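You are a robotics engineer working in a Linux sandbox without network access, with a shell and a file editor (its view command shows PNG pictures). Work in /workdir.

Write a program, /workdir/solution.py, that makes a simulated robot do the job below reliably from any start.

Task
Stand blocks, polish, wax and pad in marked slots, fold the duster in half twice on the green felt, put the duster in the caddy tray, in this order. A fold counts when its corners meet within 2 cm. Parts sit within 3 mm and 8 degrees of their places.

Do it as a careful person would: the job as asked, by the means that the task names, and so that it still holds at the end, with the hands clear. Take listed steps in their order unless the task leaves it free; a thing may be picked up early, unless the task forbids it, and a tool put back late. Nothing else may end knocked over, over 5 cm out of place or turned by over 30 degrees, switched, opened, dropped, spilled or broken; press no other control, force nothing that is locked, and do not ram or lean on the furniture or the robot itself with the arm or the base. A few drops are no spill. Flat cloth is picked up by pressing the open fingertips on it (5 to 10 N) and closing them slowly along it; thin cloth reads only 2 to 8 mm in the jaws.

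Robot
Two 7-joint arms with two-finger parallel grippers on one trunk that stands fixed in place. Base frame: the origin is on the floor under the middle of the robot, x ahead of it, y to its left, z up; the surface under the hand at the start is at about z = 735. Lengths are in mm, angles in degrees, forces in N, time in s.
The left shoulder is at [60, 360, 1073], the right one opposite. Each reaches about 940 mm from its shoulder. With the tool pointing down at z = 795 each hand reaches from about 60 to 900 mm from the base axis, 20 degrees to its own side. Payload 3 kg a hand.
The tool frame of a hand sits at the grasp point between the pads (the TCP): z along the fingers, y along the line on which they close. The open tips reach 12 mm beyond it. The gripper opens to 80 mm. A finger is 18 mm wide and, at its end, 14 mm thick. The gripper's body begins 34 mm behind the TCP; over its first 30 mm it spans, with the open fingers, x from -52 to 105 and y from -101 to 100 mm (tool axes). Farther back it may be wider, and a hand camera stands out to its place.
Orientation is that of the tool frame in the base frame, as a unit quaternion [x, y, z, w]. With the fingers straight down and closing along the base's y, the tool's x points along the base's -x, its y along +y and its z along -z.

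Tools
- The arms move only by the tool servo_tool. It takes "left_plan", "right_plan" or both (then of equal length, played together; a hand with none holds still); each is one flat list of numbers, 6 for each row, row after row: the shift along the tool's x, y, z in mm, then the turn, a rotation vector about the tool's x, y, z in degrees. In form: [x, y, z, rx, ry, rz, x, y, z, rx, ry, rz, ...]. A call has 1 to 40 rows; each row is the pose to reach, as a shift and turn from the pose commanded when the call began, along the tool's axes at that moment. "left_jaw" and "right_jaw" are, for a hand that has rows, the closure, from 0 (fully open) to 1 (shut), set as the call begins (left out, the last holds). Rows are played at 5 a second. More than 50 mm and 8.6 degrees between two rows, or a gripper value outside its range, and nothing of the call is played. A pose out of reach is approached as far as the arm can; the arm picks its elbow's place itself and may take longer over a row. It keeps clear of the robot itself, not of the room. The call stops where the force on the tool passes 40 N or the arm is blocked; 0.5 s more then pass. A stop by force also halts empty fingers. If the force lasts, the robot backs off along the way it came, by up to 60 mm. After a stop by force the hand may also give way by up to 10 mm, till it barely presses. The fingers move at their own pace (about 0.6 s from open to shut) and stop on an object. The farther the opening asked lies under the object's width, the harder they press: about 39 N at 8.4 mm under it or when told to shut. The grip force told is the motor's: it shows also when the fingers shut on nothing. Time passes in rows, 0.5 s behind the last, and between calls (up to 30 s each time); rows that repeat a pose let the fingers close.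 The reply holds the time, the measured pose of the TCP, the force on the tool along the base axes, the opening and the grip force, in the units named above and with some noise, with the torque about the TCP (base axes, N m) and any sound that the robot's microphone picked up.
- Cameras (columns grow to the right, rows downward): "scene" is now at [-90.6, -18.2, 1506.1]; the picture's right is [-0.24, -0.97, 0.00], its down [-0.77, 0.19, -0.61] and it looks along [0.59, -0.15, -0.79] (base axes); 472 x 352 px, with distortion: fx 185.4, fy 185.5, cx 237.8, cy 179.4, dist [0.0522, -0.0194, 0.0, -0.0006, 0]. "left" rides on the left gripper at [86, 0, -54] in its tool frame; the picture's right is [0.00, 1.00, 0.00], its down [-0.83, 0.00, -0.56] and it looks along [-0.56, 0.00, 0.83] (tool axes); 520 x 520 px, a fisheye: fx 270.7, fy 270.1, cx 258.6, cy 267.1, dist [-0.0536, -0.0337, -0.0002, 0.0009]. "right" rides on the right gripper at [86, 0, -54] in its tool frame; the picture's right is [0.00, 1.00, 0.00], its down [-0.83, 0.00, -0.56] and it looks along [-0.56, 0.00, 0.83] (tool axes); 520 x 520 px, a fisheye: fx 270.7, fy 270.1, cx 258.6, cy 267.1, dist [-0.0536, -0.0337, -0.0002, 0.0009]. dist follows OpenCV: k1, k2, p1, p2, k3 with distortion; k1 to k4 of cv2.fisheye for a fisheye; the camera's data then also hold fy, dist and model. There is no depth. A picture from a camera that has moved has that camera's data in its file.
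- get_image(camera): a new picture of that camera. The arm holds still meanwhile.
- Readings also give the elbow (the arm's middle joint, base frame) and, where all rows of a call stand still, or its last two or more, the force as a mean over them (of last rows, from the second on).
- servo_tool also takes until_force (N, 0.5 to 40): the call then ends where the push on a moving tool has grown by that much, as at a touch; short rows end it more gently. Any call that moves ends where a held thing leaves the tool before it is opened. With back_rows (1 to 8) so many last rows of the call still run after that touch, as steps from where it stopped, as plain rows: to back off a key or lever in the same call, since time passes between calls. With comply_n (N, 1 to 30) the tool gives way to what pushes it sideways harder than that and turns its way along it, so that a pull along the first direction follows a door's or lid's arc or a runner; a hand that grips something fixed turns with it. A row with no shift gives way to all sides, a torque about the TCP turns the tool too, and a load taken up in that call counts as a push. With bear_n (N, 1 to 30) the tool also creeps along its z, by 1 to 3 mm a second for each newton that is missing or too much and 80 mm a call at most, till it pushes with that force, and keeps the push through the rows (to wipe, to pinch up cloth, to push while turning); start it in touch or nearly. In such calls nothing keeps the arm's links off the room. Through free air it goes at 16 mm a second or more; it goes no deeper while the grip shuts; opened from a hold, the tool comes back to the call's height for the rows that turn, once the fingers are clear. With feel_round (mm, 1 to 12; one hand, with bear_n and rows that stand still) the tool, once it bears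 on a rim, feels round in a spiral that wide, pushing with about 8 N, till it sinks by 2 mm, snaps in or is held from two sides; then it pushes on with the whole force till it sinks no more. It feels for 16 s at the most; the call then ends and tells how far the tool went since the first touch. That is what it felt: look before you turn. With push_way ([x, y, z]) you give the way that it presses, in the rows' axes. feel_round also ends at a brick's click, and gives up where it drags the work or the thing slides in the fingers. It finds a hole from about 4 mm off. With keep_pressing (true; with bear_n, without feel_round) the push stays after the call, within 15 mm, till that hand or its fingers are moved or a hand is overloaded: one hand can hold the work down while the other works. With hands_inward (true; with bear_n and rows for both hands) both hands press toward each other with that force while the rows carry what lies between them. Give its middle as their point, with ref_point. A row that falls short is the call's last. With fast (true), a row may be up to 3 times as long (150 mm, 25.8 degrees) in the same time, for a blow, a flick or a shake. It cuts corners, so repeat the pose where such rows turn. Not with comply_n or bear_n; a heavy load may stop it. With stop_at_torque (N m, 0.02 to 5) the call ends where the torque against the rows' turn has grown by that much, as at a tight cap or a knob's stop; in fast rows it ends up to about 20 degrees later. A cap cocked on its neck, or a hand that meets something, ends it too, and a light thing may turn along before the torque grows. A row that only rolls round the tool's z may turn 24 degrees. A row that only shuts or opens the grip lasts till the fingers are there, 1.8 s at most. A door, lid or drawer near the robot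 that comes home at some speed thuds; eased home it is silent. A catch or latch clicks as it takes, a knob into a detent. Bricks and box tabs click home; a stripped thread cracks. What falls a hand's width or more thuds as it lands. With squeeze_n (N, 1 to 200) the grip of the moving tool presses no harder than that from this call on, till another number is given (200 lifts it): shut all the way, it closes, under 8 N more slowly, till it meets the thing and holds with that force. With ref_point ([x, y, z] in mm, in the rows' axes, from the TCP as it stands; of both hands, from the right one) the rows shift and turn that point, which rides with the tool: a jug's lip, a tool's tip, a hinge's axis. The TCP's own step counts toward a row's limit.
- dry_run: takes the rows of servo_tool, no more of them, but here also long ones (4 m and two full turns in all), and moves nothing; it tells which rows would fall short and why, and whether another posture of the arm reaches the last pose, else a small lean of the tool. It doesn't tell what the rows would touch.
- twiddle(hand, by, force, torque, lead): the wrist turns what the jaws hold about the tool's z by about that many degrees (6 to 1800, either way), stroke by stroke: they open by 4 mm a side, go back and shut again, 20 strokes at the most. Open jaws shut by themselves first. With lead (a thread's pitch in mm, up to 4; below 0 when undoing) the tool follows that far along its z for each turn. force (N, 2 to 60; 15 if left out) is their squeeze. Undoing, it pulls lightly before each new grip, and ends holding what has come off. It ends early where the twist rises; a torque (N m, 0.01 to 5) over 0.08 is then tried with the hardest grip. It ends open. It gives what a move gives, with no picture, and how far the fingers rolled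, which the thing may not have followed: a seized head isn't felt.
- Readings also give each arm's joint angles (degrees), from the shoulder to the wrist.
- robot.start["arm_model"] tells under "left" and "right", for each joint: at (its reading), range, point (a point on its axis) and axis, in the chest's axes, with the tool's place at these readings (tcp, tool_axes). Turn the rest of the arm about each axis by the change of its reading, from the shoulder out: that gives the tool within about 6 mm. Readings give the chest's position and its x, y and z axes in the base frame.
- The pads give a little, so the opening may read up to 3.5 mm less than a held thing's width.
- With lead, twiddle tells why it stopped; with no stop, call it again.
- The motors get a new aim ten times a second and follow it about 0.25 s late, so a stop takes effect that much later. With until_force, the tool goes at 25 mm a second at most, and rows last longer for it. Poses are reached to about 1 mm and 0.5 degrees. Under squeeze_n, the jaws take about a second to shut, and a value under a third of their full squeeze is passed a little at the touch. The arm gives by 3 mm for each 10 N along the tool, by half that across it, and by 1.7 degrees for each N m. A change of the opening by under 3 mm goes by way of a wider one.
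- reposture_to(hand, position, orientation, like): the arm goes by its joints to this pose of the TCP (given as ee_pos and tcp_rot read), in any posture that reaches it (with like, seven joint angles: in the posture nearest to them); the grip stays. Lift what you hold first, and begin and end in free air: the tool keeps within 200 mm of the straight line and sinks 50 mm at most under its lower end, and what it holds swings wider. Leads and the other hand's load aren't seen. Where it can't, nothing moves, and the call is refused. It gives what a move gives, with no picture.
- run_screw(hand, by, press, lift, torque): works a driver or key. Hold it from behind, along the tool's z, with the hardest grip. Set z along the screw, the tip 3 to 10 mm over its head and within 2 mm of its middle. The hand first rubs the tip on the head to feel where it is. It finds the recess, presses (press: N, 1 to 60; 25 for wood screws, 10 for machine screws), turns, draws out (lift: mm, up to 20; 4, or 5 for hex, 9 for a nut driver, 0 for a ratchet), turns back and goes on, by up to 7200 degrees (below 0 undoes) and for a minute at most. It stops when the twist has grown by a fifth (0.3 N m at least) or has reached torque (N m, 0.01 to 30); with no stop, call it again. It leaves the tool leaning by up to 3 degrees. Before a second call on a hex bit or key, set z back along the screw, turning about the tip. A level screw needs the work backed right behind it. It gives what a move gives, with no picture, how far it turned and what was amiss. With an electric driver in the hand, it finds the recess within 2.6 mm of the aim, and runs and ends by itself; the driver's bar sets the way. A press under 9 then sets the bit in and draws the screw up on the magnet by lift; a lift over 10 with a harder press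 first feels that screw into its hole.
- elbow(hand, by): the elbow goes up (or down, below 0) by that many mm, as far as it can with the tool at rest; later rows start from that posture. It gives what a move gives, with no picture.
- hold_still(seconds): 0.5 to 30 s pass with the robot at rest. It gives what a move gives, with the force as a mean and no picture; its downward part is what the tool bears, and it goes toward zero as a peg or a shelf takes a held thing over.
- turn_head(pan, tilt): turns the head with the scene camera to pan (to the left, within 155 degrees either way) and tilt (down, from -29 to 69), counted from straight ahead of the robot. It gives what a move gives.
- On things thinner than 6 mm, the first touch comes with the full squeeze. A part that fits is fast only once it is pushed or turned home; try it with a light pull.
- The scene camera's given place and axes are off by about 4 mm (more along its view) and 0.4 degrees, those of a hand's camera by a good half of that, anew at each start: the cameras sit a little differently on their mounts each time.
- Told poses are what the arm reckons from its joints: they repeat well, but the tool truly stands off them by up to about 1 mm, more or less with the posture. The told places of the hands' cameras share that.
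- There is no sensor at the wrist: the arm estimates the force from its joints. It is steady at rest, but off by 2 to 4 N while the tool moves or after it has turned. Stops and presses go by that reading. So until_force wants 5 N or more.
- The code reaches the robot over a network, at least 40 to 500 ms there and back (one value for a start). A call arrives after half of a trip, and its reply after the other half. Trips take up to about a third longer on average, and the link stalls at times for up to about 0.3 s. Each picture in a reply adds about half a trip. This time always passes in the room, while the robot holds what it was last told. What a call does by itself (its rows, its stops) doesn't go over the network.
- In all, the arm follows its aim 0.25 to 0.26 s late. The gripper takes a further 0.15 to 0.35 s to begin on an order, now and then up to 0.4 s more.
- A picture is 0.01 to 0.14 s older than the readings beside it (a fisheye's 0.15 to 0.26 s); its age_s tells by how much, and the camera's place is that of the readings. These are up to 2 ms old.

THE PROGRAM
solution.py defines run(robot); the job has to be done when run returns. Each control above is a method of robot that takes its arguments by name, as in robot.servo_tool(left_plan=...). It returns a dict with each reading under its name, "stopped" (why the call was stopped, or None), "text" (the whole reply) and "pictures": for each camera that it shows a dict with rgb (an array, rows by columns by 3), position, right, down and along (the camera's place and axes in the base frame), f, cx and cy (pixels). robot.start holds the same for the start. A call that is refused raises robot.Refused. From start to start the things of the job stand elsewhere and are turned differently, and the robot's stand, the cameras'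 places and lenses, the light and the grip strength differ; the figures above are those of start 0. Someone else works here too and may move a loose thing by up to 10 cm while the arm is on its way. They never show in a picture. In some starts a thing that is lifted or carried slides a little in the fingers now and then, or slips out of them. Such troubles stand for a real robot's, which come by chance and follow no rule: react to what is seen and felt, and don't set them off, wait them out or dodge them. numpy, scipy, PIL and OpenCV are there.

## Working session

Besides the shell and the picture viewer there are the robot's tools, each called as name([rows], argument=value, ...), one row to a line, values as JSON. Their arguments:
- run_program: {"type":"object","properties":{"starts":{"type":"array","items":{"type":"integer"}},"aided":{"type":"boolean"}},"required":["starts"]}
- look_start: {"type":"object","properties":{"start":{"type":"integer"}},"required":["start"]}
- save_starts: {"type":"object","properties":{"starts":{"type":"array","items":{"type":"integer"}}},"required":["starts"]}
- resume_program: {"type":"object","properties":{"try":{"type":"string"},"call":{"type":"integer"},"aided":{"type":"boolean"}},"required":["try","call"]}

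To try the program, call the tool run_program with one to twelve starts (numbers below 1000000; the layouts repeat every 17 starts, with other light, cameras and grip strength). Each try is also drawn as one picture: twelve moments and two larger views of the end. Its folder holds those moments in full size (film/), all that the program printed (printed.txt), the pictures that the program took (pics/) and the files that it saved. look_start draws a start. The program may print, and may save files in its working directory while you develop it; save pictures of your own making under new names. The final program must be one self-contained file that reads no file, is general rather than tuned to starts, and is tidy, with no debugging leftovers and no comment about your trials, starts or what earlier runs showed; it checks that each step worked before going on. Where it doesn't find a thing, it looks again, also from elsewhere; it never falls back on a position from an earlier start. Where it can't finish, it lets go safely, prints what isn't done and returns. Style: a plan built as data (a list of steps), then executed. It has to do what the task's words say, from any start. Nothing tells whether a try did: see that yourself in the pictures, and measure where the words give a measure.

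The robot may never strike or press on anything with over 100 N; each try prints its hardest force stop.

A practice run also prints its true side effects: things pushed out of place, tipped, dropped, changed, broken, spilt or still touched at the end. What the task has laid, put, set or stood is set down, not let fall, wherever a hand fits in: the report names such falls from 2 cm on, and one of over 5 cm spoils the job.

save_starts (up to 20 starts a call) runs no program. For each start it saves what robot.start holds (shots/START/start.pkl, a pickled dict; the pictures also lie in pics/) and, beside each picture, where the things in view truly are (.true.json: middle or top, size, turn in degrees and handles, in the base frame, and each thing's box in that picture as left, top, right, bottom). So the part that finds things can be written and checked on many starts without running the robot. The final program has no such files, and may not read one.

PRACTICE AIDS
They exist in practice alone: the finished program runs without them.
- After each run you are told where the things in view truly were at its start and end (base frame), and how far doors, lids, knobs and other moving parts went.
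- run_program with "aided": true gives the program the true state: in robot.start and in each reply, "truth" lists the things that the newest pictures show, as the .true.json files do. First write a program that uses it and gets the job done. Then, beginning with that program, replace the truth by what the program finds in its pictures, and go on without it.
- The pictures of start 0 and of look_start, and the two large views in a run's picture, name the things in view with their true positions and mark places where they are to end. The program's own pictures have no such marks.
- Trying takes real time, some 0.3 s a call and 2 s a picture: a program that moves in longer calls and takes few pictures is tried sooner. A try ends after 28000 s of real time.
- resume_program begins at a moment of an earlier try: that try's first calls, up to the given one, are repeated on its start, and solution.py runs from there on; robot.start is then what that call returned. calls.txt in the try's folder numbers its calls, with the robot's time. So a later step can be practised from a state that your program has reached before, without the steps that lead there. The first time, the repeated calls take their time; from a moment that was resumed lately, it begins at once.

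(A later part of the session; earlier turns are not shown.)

```bash
cd /workdir && cat dev/src/65_duster.py dev/src/90_plan.py
```

```text
# ---------------------------------------------------------------- folding the duster

class Folder:
    """Spreads the duster on the felt, folds it and puts it away.

    For a fold, both hands lift the cloth by its middle line, so that the halves hang level, and lay it down again.
    """
    HALF = DUSTER_SIDE / 2
    FIRST_FOLD, SECOND_FOLD = 55.0, -35.0  # where each fold is laid to face, so that the arms have room for the next step

    def __init__(self, arms, bench):
        self.arms, self.bench, self.hands = arms, bench, ClothHands(arms, bench)
        self.misses = []

    def spot(self, x, y):
        return self.bench.felt((x, y, 0.0))[:2]

    def stand_by(self, hand):
        goal = tool_pose((420, 470 * SIDE[hand] - 80, TABLE_Z + 250))
        if not self.arms.is_at(hand, goal):
            self.arms.travel({hand: goal})
            self.arms.ease(hand, goal)

    def outline(self, views):
        bench = self.bench
        spots = bench.ground(bench.felt.place[:2] + grid(np.arange(-300, 400, 2), np.arange(-520, 460, 2)))
        return Outline(views, spots + 2 * UP, bench.clouds().values())

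    def look(self):
        """The duster's outline, seen from further places while it isn't seen whole."""
        bench, views = self.bench, []
        for hand, eye in (("right", (-10, 20, 340)), ("left", (90, 230, 320)), ("right", (20, -260, 330))):
            self.stand_by(OTHER[hand])
            self.arms.ease(hand)
            views.append(bench.view_from(hand, bench.felt, eye, pitch=12.0))
            outline = self.outline(views)
            if outline.is_whole and norm(outline.points.mean(0) - self.spot(*eye[:2])) < 220:
                break
        if outline.share < 0.05:
            raise StepFailed("the duster is nowhere to be seen")
        return outline

    def spread(self):
        """Lays the duster out by the corners of an edge till it lies flat. Where none shows, it is hung out first."""
        passes = 0
        for _ in range(18):
            outline = self.look()
            if outline.is_flat:
                return
            tools = self.best_of(self.edge_pinches(outline)) if passes < 3 else {}
            passes = passes + 1 if tools else 0
            if not tools:
                self.hang_out(outline)
            elif self.take(tools):
                self.stretch_out()
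        raise StepFailed("the duster would not lie flat")

    def hang_out(self, outline):
        """Hung up by its rim and laid down, the cloth trails a corner. Stretched by that, it trails an edge."""
        bench, tools = self.bench, self.best_of(self.rim_pinches(outline))
        for hand in tools:
            self.stand_by(OTHER[hand])
        if not self.take(tools):
            return
        trail = self.draw_out()
        for holder in self.hands.holders():
            outline = self.outline([bench.view_from(OTHER[holder], bench.felt, (-70, 25 - 70 * SIDE[holder], 330))])
            if outline.share > 0.1 and self.take(self.best_of(self.corner_pinches(outline, holder, trail))):
                self.stretch_out(slant=-25.0)
            else:
                self.set_down()

    def edge_pinches(self, outline):
        """Merits and tools for both hands: the ends of a near side."""
        for corners in outline.near_sides():
            side = corners[1].tip - corners[0].tip
            left, right = (self.end_pinch(outline, hand, corner.tip, unit(side)) for hand, corner in zip(HANDS, corners))
            merit = sum(corner.likeness for corner in corners) - abs(norm(side) - DUSTER_SIDE) / 40 - 2 * unit(side)[1]
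            if left and right and norm(left["left"].place - right["right"].place) > 135:
                yield merit, left | right

    def end_pinch(self, outline, hand, tip, along):
        """The hand's tool at its end of a side, as far out as it has room and both fingers find cloth."""
        inset = grid(np.arange(28, 82, 4), np.arange(4, 54, 4)).reshape(-1, 2)
        spots = tip + inset @ [along * SIDE[hand], across(along)]
        outer, inner = (outline.depth(spots + side * across(along)) for side in (-27, 27))
        costs = inset[:, 0] + 4 * abs(outer - 5) + 4 * np.maximum(5 - inner, 0) + 20 * self.missed(spots)
        return self.best_of((-cost, {hand: hand_pair(spot, 0.0, 0.0, heading(along))[hand]})
                            for spot, cost in zip(spots, costs) if cost < 110)

    def rim_pinches(self, outline):
        """Merits and tools for one hand: smooth places of the rim."""
        rim = outline.rim
        for point, along in zip(rim[::4], unit(np.roll(rim, -14, 0) - np.roll(rim, 14, 0))[::4]):
            tool = tool_pose(at(point + 19 * across(along), 0.0), wrap(heading(along) + 90, 180))
            patch = tool(at(grid(np.arange(-15, 16, 5), np.arange(-35, 36, 5)), 0.0))
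            merit = (min(outline.depth(patch[3]).min(), 10) / 10 - 4 * outline.read(outline.creases, patch).mean()
                     - point[0] / 150 - self.missed(tool.place[:2]))
            yield from ((merit, {"left": tool}), (merit - 0.5, {"right": tool}))

    def corner_pinches(self, outline, holder, trail):
        """Merits and tools for the free hand: corners that trail, about a side's length from the holder or more."""
        for corner, depth in itertools.product(outline.corners, (40.0, 50.0, 60.0, 70.0)):
            place = corner.inside(depth)
            to_holder = self.arms.pose(holder).place[:2] - place
            tool = tool_pose(at(place, 0.0), heading(to_holder))
            overhang = -min(*outline.depth(tool([(0, -30, 0), (0, 30, 0)])), 0.0)
            cost = 0.4 * abs(norm(to_holder) - 230) + 0.5 * depth + 2.5 * overhang - corner.tip @ trail
            if norm(to_holder) > 165:
                yield corner.likeness - cost / 40 - self.missed(place), {OTHER[holder]: tool}

    def missed(self, places):
        """How often a pinch has missed at about these places."""
        return sum(norm(places - miss) < 9.0 for miss in self.misses)

    def best_of(self, choices):
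        """The tools of the highest merit that have room."""
        return next((tools for _, tools in sorted(choices, key=lambda choice: -choice[0])
                     if all(self.hands.has_room(hand, tool) for hand, tool in tools.items())), {})

    def take(self, tools):
        """Pinches up the cloth. Tells whether that worked; if not, the hands are lifted off."""
        if not tools or self.hands.pinch(tools):
            return bool(tools)
        self.misses += [tool.place[:2] for hand, tool in tools.items() if not self.hands.holds(hand)]
        self.hands.release(list(tools))
        return False

    def stretch_out(self, slant=0.0):
        """Lays the cloth down taut between both hands; aslant, if they hold it across rather than by an edge."""
        hands = self.hands
        middle, gap, axis = hands.span()
        if (hands.carry(hand_pair(middle, FELT_Z + 150, gap, axis))
                and hands.carry(hand_pair(self.spot(-150, 25), FELT_Z + 310, gap), 20.0)):
            gap = hands.tauten()
            end, drop, towards = ((self.spot(155, 25), 270.0, 0.0) if gap < 0.9 * DUSTER_SIDE else
                                  (self.spot(125, 32), 240.0, slant))
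            if hands.lay(lambda far, z: hand_pair(end + (far - drop - 35) * way(towards), z, gap, towards - 90), drop):
                hands.release(HANDS, 30 * way(towards))
                return
        self.set_down()

    def draw_out(self):
        """Hangs up the cloth by the hand that holds it and lays it out long. Gives the way that it trails."""
        arms, hands = self.arms, self.hands
        hand = hands.holders()[0]
        start, towards = (((470.0, self.spot(0, -65)[1]), 90.0) if hand == "left" else (self.spot(-150, 150), -43.0))

        def tools_at(distance, z):
            return {hand: tool_pose(at(start + distance * way(towards), z), towards + 180)}

        lifted = arms.pose(hand).at_height(max(arms.pose(hand).place[2], FELT_Z + 260))
        if not (hands.carry({hand: lifted}, 20.0) and hands.carry(tools_at(0, FELT_Z + 410), 25.0)
                and hands.lay(tools_at, 375.0)):
            hands.release([hand])
        return -way(towards)

    def back_off(self, hand):
        """Takes an empty hand straight away from the other one, then to its own side."""
        _, gap, axis = self.hands.span()
        if gap < 260:
            self.arms.move({hand: self.arms.pose(hand).shifted(at(way(axis), 0.0) * SIDE[hand] * (gap - 260))})
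        self.stand_by(hand)

    def set_down(self):
        """Lays the cloth down if a hand holds it, and lets go."""
        for hand in self.hands.holders()[:1]:
            if self.arms.pose(hand).place[2] > FELT_Z + 32:
                self.hands.release([OTHER[hand]])
                self.back_off(OTHER[hand])
                self.draw_out()
        self.hands.release(HANDS)
        self.back_off("left")

    def hang_and_lay(self, gap, facing, pitch=0.0):
        """Lifts the cloth by the line between the hands and lays it down doubled. Tells whether they kept hold."""
        hands = self.hands

        def tools_at(distance, z):
            return hand_pair(self.spot(0, 15) + (distance - 105) * way(facing), z, gap, facing - 90, pitch)

        middle, _, axis = hands.span()
        if not (hands.carry(hand_pair(middle, FELT_Z + 120, gap, axis, pitch))
                and hands.carry(tools_at(0, FELT_Z + 185)) and hands.lay(tools_at, self.HALF)):
            return False
        hands.release(HANDS, 35 * way(facing))
        self.back_off("left")
        return True

    def fold_once(self):
        outline = self.look()
        if not outline.is_flat:
            raise StepFailed("the duster no longer lies flat")
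        left, right = map(outline.on_rim, outline.rung(self.HALF))
        gap = norm(right - left) - 17.0
        tools = hand_pair((left + right) / 2, 0.0, gap, heading(right - left))
        if not (self.hands.pinch(tools) and self.hang_and_lay(gap + 4.0, self.FIRST_FOLD)):
            raise StepFailed("the hands did not keep hold of the duster")
        if not self.look().is_rectangle(self.FIRST_FOLD, (275, 310), (135, 156)):
            raise StepFailed("the corners of the first fold do not meet")

    def fold_twice(self):
        """Drawn along by the middle of its fold, the cloth rises in a ridge of both layers, for the other hand to take."""
        hands, outline = self.hands, self.look()
        tips = np.array([corner.tip for corner in outline.quad(self.FIRST_FOLD)])
        outward = -across(unit(tips[1] + tips[2] - tips[0] - tips[3]))
        fold, gap, pitch = outline.on_rim(tips.mean(0) + outward * self.HALF / 2), 122.0, -12.0

        def tool(hand, drawn):
            return hand_pair(fold + outward * (drawn - 11.0 - gap / 2), FELT_Z + 27, gap, heading(-outward), pitch)[hand]

        self.stand_by("right")
        if not (hands.pinch({"left": tool("left", 0)})
                and all(hands.carry({"left": tool("left", drawn)}, 8.0) for drawn in (0, 36))
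                and hands.clamp("right", tool("right", 36), 8.0)
                and self.hang_and_lay(gap + 2.0, self.SECOND_FOLD, pitch)):
            raise StepFailed("the hands did not keep hold of the duster")
        if not self.is_quartered(self.look()):
            raise StepFailed("the corners of the second fold do not meet")

    def is_quartered(self, outline):
        return outline.is_rectangle(self.SECOND_FOLD, (125, 162), (125, 162))

    def look_into_tray(self):
        self.stand_by("left")
        view = self.bench.view_from("right", self.bench.caddy, (10, 0, 260), pitch=10.0)
        self.bench.track_caddy(view)
        return self.outline([view])

    def put_away(self):
        """Takes the duster by its raised fold and draws it, low, over the rim into the tray."""
        hands = self.hands
        self.look_into_tray()
        outline, tray = self.look(), self.bench.caddy @ Pose(Caddy.TRAY, np.eye(3))
        first, second = (corner.tip for corner in outline.quad(self.SECOND_FOLD)[:2])
        fold, yaw = outline.on_rim((first + second) / 2), heading(second - first)

        def tool(beyond, z=0.0):
            return tool_pose(at(fold + beyond * way(yaw - 90), z), yaw)

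        if hands.reach({"right": tool(0)}, 6.0):
            for beyond, width, gap in ((-8.5, 22, 6), (-11.5, 14, 7), (-14.5, 5, 8)):
                self.arms.move({"right": hands.hovering(tool(beyond), gap)}, 10.0, width)
        route = [tool(10, FELT_Z + 48), *(tray @ tool_pose((0, y, z)) for y, z in ((170, 59), (60, 59), (-10, 44), (-65, 21)))]
        if hands.shut(["right"]) and all(hands.carry({"right": pose}, 14.0) for pose in route):
            hands.release(["right"], -20 * tray.axes[:2, 1])
        else:
            self.set_down()
        outline = self.look_into_tray()
        inside = (abs(tray.inverse(at(outline.points, 0.0))[:, :2]) < Caddy.TRAY_SIZE / 2).all()
        if not (outline.share > 0.2 and inside and self.is_quartered(outline)):
            raise StepFailed("the duster does not lie folded in the tray")
# ---------------------------------------------------------------- the plan

@dataclass
class Step:
    name: str
    action: Callable[[], None]  # checks its own result and raises StepFailed where that is amiss
    back: int = 0               # how many steps before it have to be done again after it has failed


def build_plan(bench, stander, folder):
    return [
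        Step("find the felt and the caddy", bench.find_furniture),
        Step("stand the sanding blocks in their slots", partial(stander.stand, BLOCKS)),
        *(Step(f"stand the {part.name} in its slot", partial(stander.stand, [part])) for part in (POLISH, WAX, PAD)),
        Step("spread the duster on the felt", folder.spread),
        Step("fold the duster in half", folder.fold_once, back=1),
        Step("fold the duster in half again", folder.fold_twice, back=2),
        Step("put the duster in the tray", folder.put_away, back=3),
    ]


def execute(plan, recover, retries=6):
    """Does the steps in their order, going back after a failure. Gives the steps that are left undone."""
    index = 0
    while index < len(plan) and retries >= 0:
        step = plan[index]
        try:
            step.action()
            print(f"Done: {step.name}.")
            index += 1
        except StepFailed as failure:
            print(f"Failed to {step.name}: {failure}.")
            recover()
            index, retries = index - step.back, retries - 1
    return plan[index:]


def run(robot):
    arms = Arms(robot)
    bench = Bench(arms)
    folder = Folder(arms, bench)
    for step in execute(build_plan(bench, Stander(arms, bench), folder), folder.set_down):
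        print(f"Not done: {step.name}.")
    arms.park(*HANDS)
```

```bash
cd /workdir && cat dev/src/10_base.py dev/src/40_arms.py; cat dev/dbg.py dev/x_c.py dev/tail.py
```

```text
"""Tidies a finishing bench: stands the parts in the caddy, folds the duster and lays it in the tray.

Lengths are in mm, angles in degrees and forces in N; places are in the robot's base frame.
"""
import itertools
from collections.abc import Callable
from dataclasses import dataclass
from functools import cache, cached_property, partial

import cv2
import numpy as np
from scipy import ndimage
from scipy.optimize import linear_sum_assignment
from scipy.spatial.transform import Rotation

TABLE_Z = 735.0
FELT_Z = TABLE_Z + 2.0
FELT_SIDE = 370.0
UP = np.array([0.0, 0.0, 1.0])


class StepFailed(Exception):
    """A step of the plan could not be done."""


# ---------------------------------------------------------------- geometry

def turn(vector):
    return Rotation.from_rotvec(np.array(vector, float), degrees=True).as_matrix()


def turn_vector(matrix):
    return Rotation.from_matrix(matrix).as_rotvec(degrees=True)


def spin(angle):
    return turn(angle * UP)


def norm(v):
    return np.linalg.norm(v, axis=-1)


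def unit(v):
    v = np.asarray(v, float)
    return v / (norm(v)[..., None] + 1e-9)


def heading(v):
    return float(np.degrees(np.arctan2(v[1], v[0])))


def way(angle):
    return np.stack([np.cos(np.radians(angle)), np.sin(np.radians(angle))], -1)


def across(v):
    return np.stack([-v[..., 1], v[..., 0]], -1)


def wrap(angle, period=360.0):
    return (angle + period / 2) % period - period / 2


def at(xy, z):
    xy = np.asarray(xy, float)[..., :2]
    return np.concatenate([xy, np.broadcast_to(z, xy.shape[:-1])[..., None]], -1)


def grid(xs, ys):
    return np.stack(np.meshgrid(xs, ys, indexing="ij"), -1).astype(float)


def ramp(value, zero, one):
    return np.clip((value - zero) / (one - zero), 0.0, 1.0)


def box_distance(points, low, high):
    return norm(np.maximum(0.0, np.maximum(np.subtract(low, points), np.subtract(points, high))))


@dataclass
class Pose:
    """A place and the axes (columns) of a frame."""
    place: np.ndarray
    axes: np.ndarray

    def __call__(self, points):
        return np.asarray(points, float) @ self.axes.T + self.place

    def __matmul__(self, other):
        return Pose(self(other.place), self.axes @ other.axes)

    @property
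    def inverse(self):
        return Pose(-self.axes.T @ self.place, self.axes.T)

    @property
    def tilt(self):
        return float(np.degrees(np.arccos(np.clip(self.axes[2, 2], -1.0, 1.0))))

    def shifted(self, by):
        return Pose(self.place + by, self.axes)

    def at_height(self, z):
        return Pose(at(self.place, z), self.axes)

    def nudged(self, change, frame=np.eye(3)):
        """Shifted by change[:3] and turned on the spot by change[3:], both along the axes of frame."""
        return Pose(self.place + frame @ change[:3], turn(frame @ change[3:]) @ self.axes)

    def towards(self, other, share):
        twist = turn_vector(self.axes.T @ other.axes)
        return Pose(self.place + (other.place - self.place) * share, self.axes @ turn(twist * share))
# ---------------------------------------------------------------- the arms

HANDS = ("left", "right")
SIDE = {"left": 1.0, "right": -1.0}
OTHER = {"left": "right", "right": "left"}
SHOULDER = {hand: np.array([60.0, 360.0 * SIDE[hand], 1073.0]) for hand in HANDS}
CAMERA = np.array([86.0, 0.0, -54.0])
FINGERS_DOWN = np.diag([-1.0, 1.0, -1.0])
TIP = 12.5
FULLY_OPEN = 80.0
TRAVEL_Z = TABLE_Z + 135.0


def tool_pose(place, yaw=0.0, pitch=0.0):
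    """Fingers down, the camera looking towards yaw; pitch leans the hand that way, which lifts the camera."""
    return Pose(np.array(place, float), spin(yaw) @ FINGERS_DOWN @ turn((0.0, pitch, 0.0)))


def camera_pose(eye, yaw=0.0, pitch=0.0):
    """The tool's pose that brings its camera to eye."""
    return tool_pose(eye, yaw, pitch) @ Pose(-CAMERA, np.eye(3))


def easy_yaw(hand, place):
    """The yaw in the middle of the wrist's range."""
    return heading(place - SHOULDER[hand]) - 45.0 * SIDE[hand]


def yaw_of(hand, pose):
    """The tool's yaw, counted the way round that the wrist can go."""
    easy = easy_yaw(hand, pose.place)
    return easy + wrap(heading(pose.axes[:, 1]) - 90.0 - easy)


def stretch(hand, pose):
    """How far the wrist is from the shoulder."""
    flange = pose((0.0, 0.0, -207.0)) - SHOULDER[hand]
    return norm(flange - 88.0 * unit(flange - (flange @ pose.axes[:, 2]) * pose.axes[:, 2]))


def in_reach(hand, pose):
    return 210 < stretch(hand, pose) < 692 and abs(yaw_of(hand, pose) - easy_yaw(hand, pose.place)) < 152


def hand_boxes(opening):
    """The hand's shape in the tool's frame: the lowest and the highest corner of each of its boxes."""
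    half = opening / 2
    return [((-9.5, -half - 14, -34), (9.5, half + 14, TIP)), ((-11, -half - 20, -34), (11, half + 20, -5)),
            ((-12, -half - 27, -34), (12, half + 27, -12)), ((-23, -102, -110), (23, 102, -34)),
            ((-50, -20, -110), (0, 20, -42)), ((0, -20, -90), (92, 20, -46)), ((0, -20, -90), (105, 20, -58)),
            ((-50, -95, -250), (50, 95, -105))]


@cache
def hand_points(opening):
    return np.vstack([list(itertools.product(*(np.linspace(a, b, int((b - a) / gap) + 2)
                                               for a, b, gap in zip(low, high, (16, 16, 80)))))
                      for low, high in hand_boxes(opening)])


def hand_clearance(pose, opening, points):
    """The least distance between the points and a hand at the pose."""
    local = pose.inverse(points)
    return min(box_distance(local, *box).min(initial=100.0) for box in hand_boxes(opening))


def line(start, end, step=40.0, twist=8.0):
    """Poses from just after start to end, at most step and twist apart."""
    count = max(norm(end.place - start.place) / step, norm(turn_vector(start.axes.T @ end.axes)) / twist, 1)
    return [start.towards(end, share) for share in np.linspace(0, 1, int(np.ceil(count)) + 1)[1:]]


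def swing(hand, start, end, step=40.0):
    """Like line, but turning the way round that the wrist can go."""
    first, last = yaw_of(hand, start), yaw_of(hand, end)
    unturned = Pose(end.place, spin(first - last) @ end.axes)
    lean = norm(turn_vector(start.axes.T @ unturned.axes))
    count = int(np.ceil(max(norm(end.place - start.place) / step, (abs(last - first) + lean) / 8.2, 1)))
    return [start.towards(unturned, share).nudged(np.r_[np.zeros(5), (last - first) * share])
            for share in np.linspace(0, 1, count + 1)[1:]]


class Arms:
    """Moves the hands by poses in the base frame and keeps the latest readings."""
    ROWS = 40

    def __init__(self, robot):
        self.robot = robot
        self.readings = dict(robot.start)
        self.mount_error = {hand: np.zeros(6) for hand in HANDS}

    def pose(self, hand):
        return Pose(np.array(self.readings[f"{hand}_ee_pos"], float),
                    Rotation.from_quat(self.readings[f"{hand}_tcp_rot"]).as_matrix())

    def opening(self, hand):
        return float(self.readings[f"{hand}_width"])

    def view(self, camera, reply):
        picture = reply["pictures"][camera]
        if camera not in HANDS:
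            return View(picture)
        return View(picture, self.pose(camera), self.opening(camera), self.mount_error[camera])

    def look(self, camera):
        return self.view(camera, self.robot.get_image(camera=camera))

    def servo(self, **order):
        """One call of the servo. Gives why it stopped early, or None."""
        reply = self.robot.servo_tool(**order)
        self.readings.update(reply)
        return reply["stopped"]

    def follow(self, paths, opening=None, **options):
        """Plays a list of poses for each given hand, all in the same time. Gives why it stopped early, or None."""
        count = max(map(len, paths.values()))
        paths = {hand: self.spread([self.pose(hand), *path], count) for hand, path in paths.items()}
        for first in range(0, count, self.ROWS):
            order = dict(options)
            for hand, path in paths.items():
                order[f"{hand}_plan"] = self.rows(*path[first:first + 1 + self.ROWS])
                if opening is not None:
                    order[f"{hand}_jaw"] = float(np.clip(1 - opening / FULLY_OPEN, 0.0, 1.0))
            stopped = self.servo(**order)
            if stopped:
                return stopped
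        return None

    @staticmethod
    def rows(start, *path):
        return [float(n) for row in map(start.inverse.__matmul__, path) for n in (*row.place, *turn_vector(row.axes))]

    def can_reach(self, hand, goal):
        path = self.spread([self.pose(hand), *swing(hand, self.pose(hand), goal)], 12)
        return "every row is in reach" in self.robot.dry_run(**{f"{hand}_plan": self.rows(*path)})["text"]

    @staticmethod
    def spread(path, count):
        """The same path in count steps."""
        marks = np.linspace(0, len(path) - 1, count + 1)[:-1]
        return [path[int(mark)].towards(path[int(mark) + 1], mark % 1) for mark in marks] + path[-1:]

    def move(self, goals, step=40.0, opening=None, **options):
        """Moves each given hand straight to its goal and lets it come to rest."""
        paths = {hand: swing(hand, self.pose(hand), goal, step) for hand, goal in goals.items()}
        count = max(map(len, paths.values()))
        return self.follow({hand: self.spread([self.pose(hand), *path], count)[1:] + path[-1:]
                            for hand, path in paths.items()}, opening, **options)

    def travel(self, goals, opening=None):
        """Takes empty hands to their goals, first rising clear of everything on the table."""
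        low = {hand: self.pose(hand).at_height(TRAVEL_Z) for hand in goals if self.pose(hand).place[2] < TRAVEL_Z - 5}
        if low:
            self.move(low)
        for _ in range(2):
            self.move(goals, 45.0, opening)
            short = [hand for hand, goal in goals.items() if not self.is_at(hand, goal)]
            if not short:
                return True
            for hand in short:
                self.unwind(hand)
        return False

    def is_at(self, hand, goal):
        off = goal.inverse @ self.pose(hand)
        return norm(off.place) < 8.0 and norm(turn_vector(off.axes)) < 3.0

    def touch(self, hand, goal, force=7.0, step=5.0):
        """Moves slowly towards the goal; tells whether the hand met something on the way."""
        return bool(self.follow({hand: line(self.pose(hand), goal, step)}, until_force=force))

    def grip(self, hands, opening, rows=1, **options):
        return self.follow({hand: [self.pose(hand)] * rows for hand in hands}, opening, **options)

    def let_go(self, hand):
        """Sets down whatever the jaws hold, opens them and lifts the hand clear."""
        if self.opening(hand) > 0.8 and self.readings[f"{hand}_grip_force"] > 2.0:
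            self.touch(hand, self.pose(hand).at_height(TABLE_Z + TIP), 6.0)
            self.grip([hand], self.opening(hand) + 22.0)
        self.move({hand: self.pose(hand).at_height(max(self.pose(hand).place[2], TRAVEL_Z))}, 20.0)

    def trim(self, hand, goal):
        """Brings the hand to the goal as nearly as its joints allow."""
        for _ in range(5):
            self.move({hand: goal}, 10.0)
            off = self.pose(hand).place - goal.place
            if norm(off[:2]) < 0.3 and abs(off[2]) < 1.0:
                return

    def unwind(self, hand, goal=None):
        """Brings an empty arm back into its plain posture, elbow up, high over the table."""
        if self.pose(hand).place[2] < TABLE_Z + 240:
            self.move({hand: self.pose(hand).at_height(TABLE_Z + 270)})
        goal = goal or tool_pose(at(SHOULDER[hand] + (400, 0, 0), TABLE_Z + 290))
        try:
            self.readings.update(self.robot.reposture_to(
                hand=hand, position=goal.place.tolist(), like=[0, -15, 0, 140, 0, 55, 0],
                orientation=Rotation.from_matrix(goal.axes).as_quat().tolist()))
        except self.robot.Refused as refusal:
            print(f"The {hand} arm keeps its posture: {refusal}")

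    def ease(self, hand, goal=None):
        """Unwinds an empty arm if its upper arm has rolled far."""
        if abs(self.readings[f"{hand}_joint angles"][2]) > 48.0:
            self.unwind(hand, goal)

    def park(self, *hands):
        """Takes hands to their own sides, out of each other's way and clear of the work."""
        goals = {hand: tool_pose((420.0, 540.0 * SIDE[hand], TABLE_Z + 270)) for hand in hands}
        away = {hand: goal for hand, goal in goals.items() if not self.is_at(hand, goal)}
        if away:
            self.travel(away)

    def make_room_for(self, hand):
        if self.pose(OTHER[hand]).place[1] * SIDE[hand] > (-250.0 if hand == "left" else -500.0):
            self.park(OTHER[hand])
        self.ease(hand)

# ---- development only
import pickle as _pk, time as _tm, sys as _sys
np.set_printoptions(suppress=True, precision=1, linewidth=200)
_T0 = _tm.time(); _S = dict(n=0, calls=0, truth={}, arms=None)
def _log(*a):
    print('[%d %.0fs w%.0f]' % (_S['calls'], _S['arms'].readings['time'] if _S['arms'] else 0, _tm.time() - _T0), *a, file=_LOG); _LOG.flush()
_LOG = open('log.txt', 'w')
def _note(rep):
    _S['calls'] += 1
    for t in rep.get('truth') or []: _S['truth'][t['name']] = t
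def _look(self, camera):
    rep = self.robot.get_image(camera=camera); _note(rep); _S['arms'] = self
    who = _sys._getframe(1).f_code.co_name
    d = {k: v for k, v in self.readings.items() if k not in ('pictures', 'arm_model', 'text')}; d.update(rep)
    if camera in HANDS: d['fix'] = self.mount_error[camera]
    _pk.dump(d, open('p%03d_%s_%s.pkl' % (_S['calls'], camera, who.strip('<>')), 'wb'))
    return self.view(camera, rep)
Arms.look = _look
def _servo(self, **order):
    rep = self.robot.servo_tool(**order); _note(rep); _S['arms'] = self
    self.readings.update(rep)
    extra = [l for l in rep['text'].split('\n') if any(w in l for w in ('sound', 'heard', 'short', 'felt', 'slid')) and not l.startswith('stopped')]
    if rep['stopped'] or extra:
        hs = [h for h in HANDS if h + '_plan' in order]
        _log('   stop:', (rep['stopped'] or '').split('; the commanded')[0].replace('the force on the tool changed by as much as was asked', 'touch').replace('the held thing left the tool','LEFT').replace('stopped in ',''), [e[:200] for e in extra], *['%s %.1f/%.0fN' % (self.pose(h).place.round(), self.opening(h), self.readings[h+'_grip_force']) for h in hs], *([np.round(self.readings[h+'_joint angles']).astype(int) for h in HANDS] if 'as was asked' not in (rep['stopped'] or '') else []))
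    return rep['stopped']
Arms.servo = _servo
def _fmt(v):
    if isinstance(v, Part): return v.name
    if isinstance(v, Pose): return 'P(%s %s)' % (v.place, turn_vector(v.axes))
    if isinstance(v, Grasp): i = v.hold.inverse; return 'G(%s w%.0f %s foot %s up %s)' % (v.hand, v.width, v.final, i.place, np.degrees(i.axes[:2, 2]))
    if isinstance(v, View): return 'V'
    if isinstance(v, (tuple, list)): return '(' + ', '.join(map(_fmt, v[:8])) + ')'
    if isinstance(v, dict): return '{' + ', '.join('%s: %s' % (_fmt(a), _fmt(b)) for a, b in v.items()) + '}'
    if isinstance(v, np.ndarray): return str(v).replace('\n', '') if v.size < 14 else 'arr'
    if isinstance(v, float): return '%.2f' % v
    return str(v)[:200]
def _tr(part):
    t = next((t for n, t in _S['truth'].items() if part.name.split()[0] in n.split() and 'foot_top_z' in t), None)
    return t and 'TRUE %s yaw %s tilt %s' % (t['centre'], t['yaw'], t['tilt'])
def _trace(cls, name, after=None):
    f = getattr(cls, name)
    def g(self, *a, **k):
        r = f(self, *a, **k)
        if name in ('unwind', 'can_reach'): _S['calls'] += 1
        try: _log(name, _fmt(a), '->', _fmt(r), after(self, *a) if after else '')
        except Exception as e: _log(name, 'tracer', repr(e))
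        return r
    setattr(cls, name, g)
_pp = lambda s, p, *a: '%s %s' % (_fmt(s.poses.get(p)), _tr(p))
_trace(Arms, 'unwind', lambda s, h, *a: s.readings[h + '_joint angles'])
_trace(Bench, 'measure_caddy', lambda s: _fmt((s.felt, s.caddy, s.arms.mount_error['right'])))
for _n in ('search', 'recheck', 'check_seated', 'tell_ends'): _trace(Bench, _n, _pp)
_trace(Bench, 'survey')
_trace(Arms, 'can_reach')
_trace(Bench, 'track_caddy', lambda s, *a: _fmt(s.caddy))
for _n in ('pick', 'measure_hold', 'try_slot', 'set_aside', 'carry'): _trace(Stander, _n, lambda s, p, *a: _tr(p))

# cloth tracing and experiment helpers
def D(): return _S['truth']['duster']
def OC(): return np.array(D()['own_corners'],float)
def dl(tag):
    if 'duster' not in _S['truth']: return _log(tag)
    d=D(); c=OC(); _log(tag,'open',d['lies_open'],'top',d['top_z'],str(c.astype(int).tolist()).replace(' ',''),' '.join('%d%d:%d'%(j,i,norm(c[i]-c[j])) for i in range(4) for j in range(i)))
def F(arms,h): return np.array(arms.readings[h+'_contact_force'])
def jaws(arms,hs=HANDS): return [(arms.opening(h),arms.readings[h+'_grip_force']) for h in hs]
def setup(robot,felt=(514,-106),err=(3.552, 0.589, -1.928, -0.099, 0.0, 0.281)):
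    arms=Arms(robot); b=Bench(arms); _S['arms']=arms
    b.felt=Pose(at(felt,FELT_Z),np.eye(3)); b.caddy=Pose(at(np.add(felt,(28,-330)),Caddy.TOP_Z),np.eye(3))
    b.slots=dict(zip([p.name for p in PARTS],Caddy.SLOTS+[h for h,_ in Caddy.HOLES])); b.poses={p:b.seat(p) for p in PARTS}
    arms.mount_error["right"]=np.array(err)
    return arms,b,Folder(arms,b)
_flook=Folder.outline
def overview(self,*a,**k):
    o=_flook(self,*a,**k); dl('look %.2f'%o.share)
    if o.share>.1:
        t=np.array([c.tip for c in o.quad(180)])
        _log('  ',' '.join('(%d,%d)a%d/%.1f'%(*c.tip,c.angle,c.likeness) for c in o.corners),'sides',norm(t-np.roll(t,-1,0)).round(),[(a.tip.astype(int),b.tip.astype(int)) for a,b in o.near_sides()],'FLAT' if o.is_flat else '')
    return o
Folder.outline=overview
def _t2(cls,name,after):
    f=getattr(cls,name)
    def g(self,*a,**k):
        r=f(self,*a,**k); _log(name,_fmt(r),after(self,*a)); return r
    setattr(cls,name,g)
_t2(ClothHands,'shut',lambda s,t,*a:(jaws(s.arms,t),[s.arms.pose(h).place.round() for h in t]))
_t2(ClothHands,'tauten',lambda s,*a:jaws(s.arms))
_t2(ClothHands,'lay',lambda s,*a:jaws(s.arms))
_t2(Bench,'measure_caddy',lambda s:('ERR',s.felt.place[:2].round().tolist(),s.arms.mount_error['right'].round(3).tolist()))
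_print=print
def print(*a,**k):
    if k: return _print(*a,**k)
    _log('>>',*a)
    if not str(a[0]).startswith('Done'): _print(*a)
def _see(f,t):
    if _S.get('see'): f.arms.look(_S['see']); dl(t); _log('    ',jaws(f.arms),[float(f.arms.pose(h).place[2]) for h in HANDS])
_t2(ClothHands,'reach',lambda s,t,*a:[F(s.arms,h) for h in t])
_look0=Folder.look
def _guard(self,*a):
    if self.arms.readings['time']-_S.setdefault('t0',self.arms.readings['time'])>_S.get('limit',560): raise TimeoutError('cloth time limit')
    return _look0(self,*a)
Folder.look=_guard

def _watch(name):
    f=getattr(Folder,name)
    def g(self,*a,**k):
        _S['see']='right'
        try: return f(self,*a,**k)
        finally: _S['see']=None
    setattr(Folder,name,g)
_watch('fold_twice'); _watch('put_away')
def _after(name):
    f=getattr(ClothHands,name)
    def g(self,*a,**k):
        r=f(self,*a,**k)
        if _S.get('see'):
            _S['see']='right' if self.arms.pose('right').place[2]<950 else 'left'; _see(self,'after '+name)
        return r
    setattr(ClothHands,name,g)
for _n in ('reach','shut','lay'): _after(_n)
_run = run
def run(robot):
    import traceback
    try: _run(robot)
    except Exception as e:
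        _log(traceback.format_exc()); print('CRASH', repr(e)[:200], traceback.extract_tb(e.__traceback__)[-1][1:3])
```

```bash
cd /workdir && cat dev/src/50_bench.py | sed -n 1,140p; cat dev/f2.py dev/cl.py dev/sm.py dev/t9.py; ls; ls runs 2>/dev/null | tail -15
```

```text
# ---------------------------------------------------------------- what is where

FOUND, SURE = 0.25, 0.42  # the likeness from which a part counts as seen, and as seen for certain


class Relief:
    """The heights of all that stands on the table, on a grid of spots."""
    CELL = 4.0

    def __init__(self, spots, clouds):
        self.origin, self.ground, self.top = spots[0, 0, :2], spots[..., 2], spots[..., 2].copy()
        for cloud in clouds:
            np.maximum.at(self.top, self.cells(cloud), cloud[:, 2])

    def cells(self, points, every=1):
        cells = np.clip((points[..., :2] - self.origin) / self.CELL + 0.5, 0, np.subtract(self.top.shape, 1))
        return tuple(np.moveaxis(cells.astype(int) // every, -1, 0))

    def widened(self, margin):
        return cv2.dilate(self.top, cv2.getStructuringElement(cv2.MORPH_ELLIPSE, (2 * int(margin / self.CELL) + 1,) * 2))

    def depth_within(self, points):
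        """How far inside the hull of the points each spot lies."""
        mask = np.zeros(self.top.shape, np.uint8)
        cv2.fillConvexPoly(mask, cv2.convexHull(np.column_stack(self.cells(points)[::-1]).astype(np.int32)), 1)
        return ndimage.distance_transform_edt(mask) * self.CELL

    def route(self, start, end, step, floor, pits):
        """Points, a step apart, of a short way within the hull of the floor that keeps off tall things and pits."""
        inside = self.depth_within(np.vstack([floor[:, :2], start[:2] + 45 * way(np.arange(0, 360, 45))]))
        cost = (1 + 5 * ramp(inside, 60, 0) + 50 * (inside == 0) + 4 * sum(self.depth_within(pit) > 0 for pit in pits)
                + sum(self.widened(margin) - self.ground for margin in (20, 32, 44, 56)) / 30)[::3, ::3]
        moves = list(itertools.product((-1, 0, 1), repeat=2))
        left = np.full(cost.shape, np.inf)
        left[self.cells(end, 3)] = 0.0
        for _ in range(sum(cost.shape)):
            left[1:-1, 1:-1] = np.min([np.roll(left, m, (0, 1)) + cost * np.hypot(*m) for m in moves], 0)[1:-1, 1:-1]
        cells = [np.array(self.cells(start, 3))]
        while 0 < left[tuple(cells[-1])] < np.inf:
            cells.append(min(cells[-1] + moves, key=lambda cell: left[tuple(cell)]))
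        points = np.vstack([start[:2], self.origin + (np.array(cells)[1:-1] * 3 + 1) * self.CELL, end[:2]])
        for _ in range(4):
            points[1:-1] = (points[:-2] + points[1:-1] + points[2:]) / 3
        along = np.r_[0.0, np.cumsum(norm(np.diff(points, axis=0)))]
        marks = np.linspace(0, along[-1], int(along[-1] / step) + 2)
        return np.column_stack([np.interp(marks, along, coordinate) for coordinate in points.T])


class Bench:
    """Where the felt, the caddy and the parts are, as last seen."""

    def __init__(self, arms):
        self.arms = arms
        self.felt = self.caddy = None
        self.slots = {}
        self.poses = {}
        self.unseen = set()
        self.ends_known = set()
        self.duster = np.zeros((0, 3))

    def find_furniture(self):
        """Finds the felt and the caddy, and measures the right camera's mounting against the caddy."""
        arms = self.arms
        views = [arms.view(camera, arms.robot.start) for camera in arms.robot.start["pictures"]]
        for x, y in ((None, None), (330, 330), (480, 200), (380, 520)):
            if x:
                arms.travel({hand: camera_pose((x, y * SIDE[hand], TABLE_Z + 430), 0, 15) for hand in HANDS})
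                views = [arms.look(camera) for camera in ("scene", *HANDS)]
            self.felt, self.caddy = find_felt(views), Caddy.find(views)
            if self.felt and self.caddy and self.measure_caddy():
                return
        raise StepFailed("the felt and the caddy were not both found")

    def measure_caddy(self):
        arms = self.arms
        arms.make_room_for("right")
        views = [self.view_from("right", self.caddy, eye, yaw, pitch) for eye, yaw, pitch in
                 (((-130, 0, 190), 0, 20), ((-80, 70, 160), -70, 0), ((-80, -70, 160), 80, 0))]
        pose, mount_error, support = Caddy.calibrate(views, Caddy.find(views) or self.caddy)
        if support < 0.6:
            return False
        self.caddy, arms.mount_error["right"] = pose, mount_error
        self.slots = Caddy.read_labels(views, pose, PARTS)
        return True

    def view_from(self, hand, frame, eye, yaw=0.0, pitch=15.0):
        """A picture from a place given in a frame on the table."""
        self.arms.travel({hand: frame @ camera_pose(eye, yaw, pitch)}, FULLY_OPEN)
        return self.arms.look(hand)

    def ground(self, points):
        """The points, brought to the height of what lies under them: table, felt, caddy or tray."""
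        on_felt, on_caddy = (frame.inverse(at(points, 0.0))[..., :2] for frame in (self.felt, self.caddy))
        return at(points, np.select(
            [(abs(on_caddy - Caddy.TRAY[:2]) < Caddy.TRAY_SIZE / 2).all(-1), (abs(on_caddy) < Caddy.SIZE / 2).all(-1),
             (abs(on_felt) < FELT_SIDE / 2).all(-1)], [Caddy.TOP_Z + Caddy.TRAY[2], Caddy.TOP_Z, FELT_Z], TABLE_Z))

    def spots(self, middle, half_x, half_y):
        return self.ground(middle[:2] + grid(np.arange(-half_x, half_x, 4), np.arange(-half_y, half_y, 4)))

    def seat(self, part):
        """The pose of the part when it stands in its slot."""
        return self.caddy @ Pose(at(self.slots[part.name], -Caddy.SLOT_DEPTH), np.eye(3))

    def is_seated(self, part):
        pose = self.poses.get(part)
        return bool(pose) and pose.tilt < 6 and norm(pose.place - self.seat(part).place) < 5.0

    def clouds(self, but=None):
        return {part: pose(part.skin) for part, pose in self.poses.items() if part is not but}

    def relief(self):
        spots = self.spots(self.felt.place, 420, 640)
        tray = self.caddy(at(Caddy.TRAY[:2] + grid(*(np.arange(-half, half, 3) for half in Caddy.TRAY_SIZE / 2)), 0.0))
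        return Relief(spots, [*self.clouds().values(), self.duster + 30 * UP, tray.reshape(-1, 3)])

    def route(self, relief, start, end, step):
        floor = np.vstack([self.felt(rectangle_edges(0.0, FELT_SIDE)[:, :3]),
                           self.caddy(rectangle_edges(0.0, Caddy.SIZE)[:, :3])])
        pits = [self.caddy(at(middle + 32 * way(np.arange(0, 360, 45)), 0.0)) for middle in self.slots.values()]
        return relief.route(start, end, step, floor, pits)

    def fits(self, hand, tool, opening):
        """Whether the hand can be there: within reach, off the ground, and with the wrist over the table."""
        if not in_reach(hand, tool) or self.felt.inverse(tool((0, 0, -310)))[0] > 320:
            return False
        points = tool(hand_points(opening))
        return (points - self.ground(points))[:, 2].min() > 2.0

    def clear_for(self, view, part, place):
        """Where the picture isn't taken up by other parts that are nearer than the place."""
        far = norm((place - view.eye.place)[:2])
        return view.clear_of(cloud for cloud in self.clouds(but=part).values()
                             if norm((cloud.mean(0) - view.eye.place)[:2]) < far and norm(cloud.mean(0) - place) < 150)

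    def survey(self):
        """Looks over the table for all loose parts, from further places while one isn't seen."""
        rounds = [[("left", (-150, 290, 290)), ("left", (20, 220, 290)), ("right", (-90, 40, 280))],
                  [("right", (-110, -300, 290)), ("right", (10, -130, 260))],
                  [("right", (40, 100, 210)), ("left", (-180, 170, 210)), ("left", (-30, 360, 210))]]
#!/usr/bin/env python3
"""f2.py RUN [px]: corners through fold 2, and its pictures"""
import sys,glob,re,json; sys.path.insert(0,'/workdir/dev')
from lib import *
ims=[]; px=int(sys.argv[2]) if len(sys.argv)>2 else 240; N=5
for d in sorted(glob.glob('/workdir/runs/%s_*'%sys.argv[1])):
    L=open(d+'/log.txt').read().split('\n')
    for i,l in enumerate(L):
        if 'Done: fold the duster in half.' not in l: continue
        j=next((k for k in range(i+1,len(L)) if '>>' in L[k]),len(L)); S=L[i:j]
        if not any('after lay' in s for s in S): continue
        C=lambda s:np.array(json.loads(re.search(r'\[\[.*?\]\]',s).group(0)),float)[:,:2]; n=lambda s:int(s[1:].split()[0])
        sh=[np.array(re.findall(r'array\(\[([^\]]*)\]',s)[0].split(','),float)[:2] for s in S if '] shut True' in s]
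        looks=[s for s in S if '] look' in s]; rs=[s for s in S if 'after reach' in s]; ss=[s for s in S if 'after shut' in s]; lay=[s for s in S if 'after lay' in s][0]
        c0=C(looks[0]); u=way(145); o=np.argsort(c0@u); u=unit(c0[o[2:]].sum(0)-c0[o[:2]].sum(0))
        if (o[0]-o[2])%2==0: o[2:]=o[:1:-1]
        fr=lambda c,p,u:' '.join('%d,%d'%((k-p)@u,(k-p)@across(u)) for k in c[o])
        print(d[-2:],n(l),o,'F1',fr(c0,sh[-2],u),'| ridge',fr(C(rs[-1]),sh[-1],u),'| shut',fr(C(ss[-1]),sh[-1],u),'| laid',fr(C(lay),C(lay).mean(0),way(145)),'| end',fr(C(looks[-1]),C(lay).mean(0),way(145)))
        for s in (rs[-1],ss[-1],lay):
            r=rd(glob.glob(d+'/p%03d_*'%n(s))[0]); ims.append(cv2.resize(mkview(r).rgb[200:440,140:380],(px,px),interpolation=cv2.INTER_CUBIC))
        ims.insert(-3,thumb(glob.glob(d+'/p%03d_*'%n(ss[-2]))[0],px,100,d[-2:]))
        ims.append(thumb(glob.glob(d+'/p%03d_*'%n(looks[-1]))[0],px,115))
save('/tmp/m.png',tile(ims,N))
#!/usr/bin/env python3
"""cl.py RUN [px] [max per start] [starts..]: one row of cloth looks for each start"""
import sys,glob,os,re; sys.path.insert(0,'/workdir/dev')
from lib import *
px=int(sys.argv[2]) if len(sys.argv)>2 else 150; n=int(sys.argv[3]) if len(sys.argv)>3 else 9; ims=[]
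for d in sorted(glob.glob('/workdir/runs/%s_*'%sys.argv[1]),key=lambda d:int(d.split('start')[1])):
    s=d.split('start')[1]
    if sys.argv[4:] and s not in sys.argv[4:]: continue
    L=[l for l in open(d+'/log.txt') if re.search(r'\] (look |shut|lay)',l)]
    ns=[int(l[1:].split()[0]) for l,m in zip(L,L[1:]+['']) if '] look' in l and '] look' not in m]
    row=[thumb(glob.glob(d+'/p%03d_*'%k)[0],px,215,'%s:%d'%(s,k)) for k in ns]
    ims+=row+[np.zeros((px,px,3),np.uint8)]*(-len(row)%n)
save('/tmp/m.png',tile(ims,n))
#!/usr/bin/env python3
"""sm.py RUN: short summary of each start"""
import sys,glob,re
for d in sorted(glob.glob('/workdir/runs/%s_*'%sys.argv[1]),key=lambda d:int(d.split('start')[1])):
    L=open(d+'/log.txt').read().split('\n'); out=[]; last=''; sides=''; cloth=False
    for l in L:
        m=re.match(r'\[(\d+) (\d+)s w(\d+)\] (.*)',l)
        if not m: continue
        n,t,w,x=m.groups()
        if x.startswith('look'): cloth=True; last=' '.join(re.findall(r'\d\d:(\d+)',x))
        if 'sides' in x: sides=re.sub(r'[. ]+',' ',x.split('sides')[1].split(']')[0].strip(' ['))
        if x.startswith('shut'): out.append('j'+'/'.join(re.findall(r'\(([\d.]+), [\d.]+\)',x)))
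        if x.startswith('tauten'): out.append('t%d'%float(x.split()[1]))
        if x.startswith('lay False'): out.append('LAYFAIL')
        if 'stop:' in x and 'touch' not in x:
            out.append(('slip' if 'LEFT' in x else 'meet' if 'would meet' in x else 'reach' if 'out of reach' in x else 'FORCE' if 'force' in x else 'stop')+'@'+n)
        if x.startswith('>> Done'):
            k=x.split()
            if 'fold' in x or 'tray' in x: out.append('%s@%s<%s|%s>'%('F2' if 'again' in x else 'F1' if 'fold' in x else 'TRAY',n,last,sides))
            elif 'pad' in x: out.append('PARTS@%s(%ss)'%(n,t))
            elif 'spread' in x: out.append('FLAT@'+n)
        elif x.startswith('>>'): out.append('!@%s %s<%s|%s>'%(n,x[3:].split(':')[-1][:50],last,sides))
        if 'Traceback' in x: out.append('CRASH@'+n)
    print(d.split('/')[-1],'%ss w%s:'%(t,w),' '.join(out))
import sys,glob; sys.path.insert(0,'/workdir/dev')
from lib import *
FELTS={4:(464,-106),10:(464,-106),11:(464,-56),15:(464,-56),12:(464,-156),2:(564,-106),8:(564,-156),16:(564,-56),0:(514,-156),3:(514,-156),1:(514,-106),14:(514,-106)}
def folder(start):
    felt=FELTS.get(start%17,(514,-56)); b=Bench(None)
    b.felt=Pose(at(felt,FELT_Z),np.eye(3)); b.caddy=Pose(at(np.add(felt,(28,-330)),Caddy.TOP_Z),np.eye(3))
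    b.slots=dict(zip([p.name for p in PARTS],Caddy.SLOTS+[h for h,_ in Caddy.HOLES])); b.poses={p:b.seat(p) for p in PARTS}
    return Folder(None,b)
def load(spec):
    run,s,n=spec.split(':'); f=glob.glob('/workdir/runs/%s_start%s/p%03d_*'%(run,s,int(n)))[0]; r=rd(f); v=mkview(r); F=folder(int(s)); return r,v,F,F.outline([v])
def plan_pic(v,c,px,half):
    g=np.linspace(half,-half,px); im=sample(v.rgb,v.project(at(c+grid(g,g),FELT_Z+2))).copy()
    return im,lambda k:tuple(map(int,((half-(np.array(k)[:2]-c))/(2*half)*(px-1))[::-1].round()))
if __name__=='__main__':
    ims=[]; px=int(sys.argv[1])
    for spec in sys.argv[3:]:
        r,v,F,o=load(spec); im,q=plan_pic(v,o.points.mean(0),px,215)
        for c in o.corners: cv2.circle(im,q(c.tip),3,(0,0,255),1)
        for i,k in enumerate(truth(r)['duster']['own_corners'] if r.get('truth') else []): cv2.putText(im,str(i),q(k),0,.4,(255,0,0)); cv2.circle(im,q(k),2,(255,0,0),-1)
        t=F.best_of(F.edge_pinches(o)) or F.best_of(F.rim_pinches(o))
        for h,T in t.items(): cv2.line(im,q(T((0,-24,0))),q(T((0,24,0))),(255,0,255) if h=='left' else (0,255,255),2)
        cv2.putText(im,spec[4:]+' %.2f'%o.share+(' FLAT' if o.is_flat else ''),(2,11),0,.42,(255,255,255)); ims.append(im)
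    save('/tmp/m.png',tile(ims,int(sys.argv[2])))
dev
pics
runs
shots
solution.py
start0
058_start46
058_start50
059_start12
060_start35
060_start36
060_start37
060_start38
060_start39
060_start41
060_start42
060_start44
060_start46
060_start47
060_start49
060_start50
```

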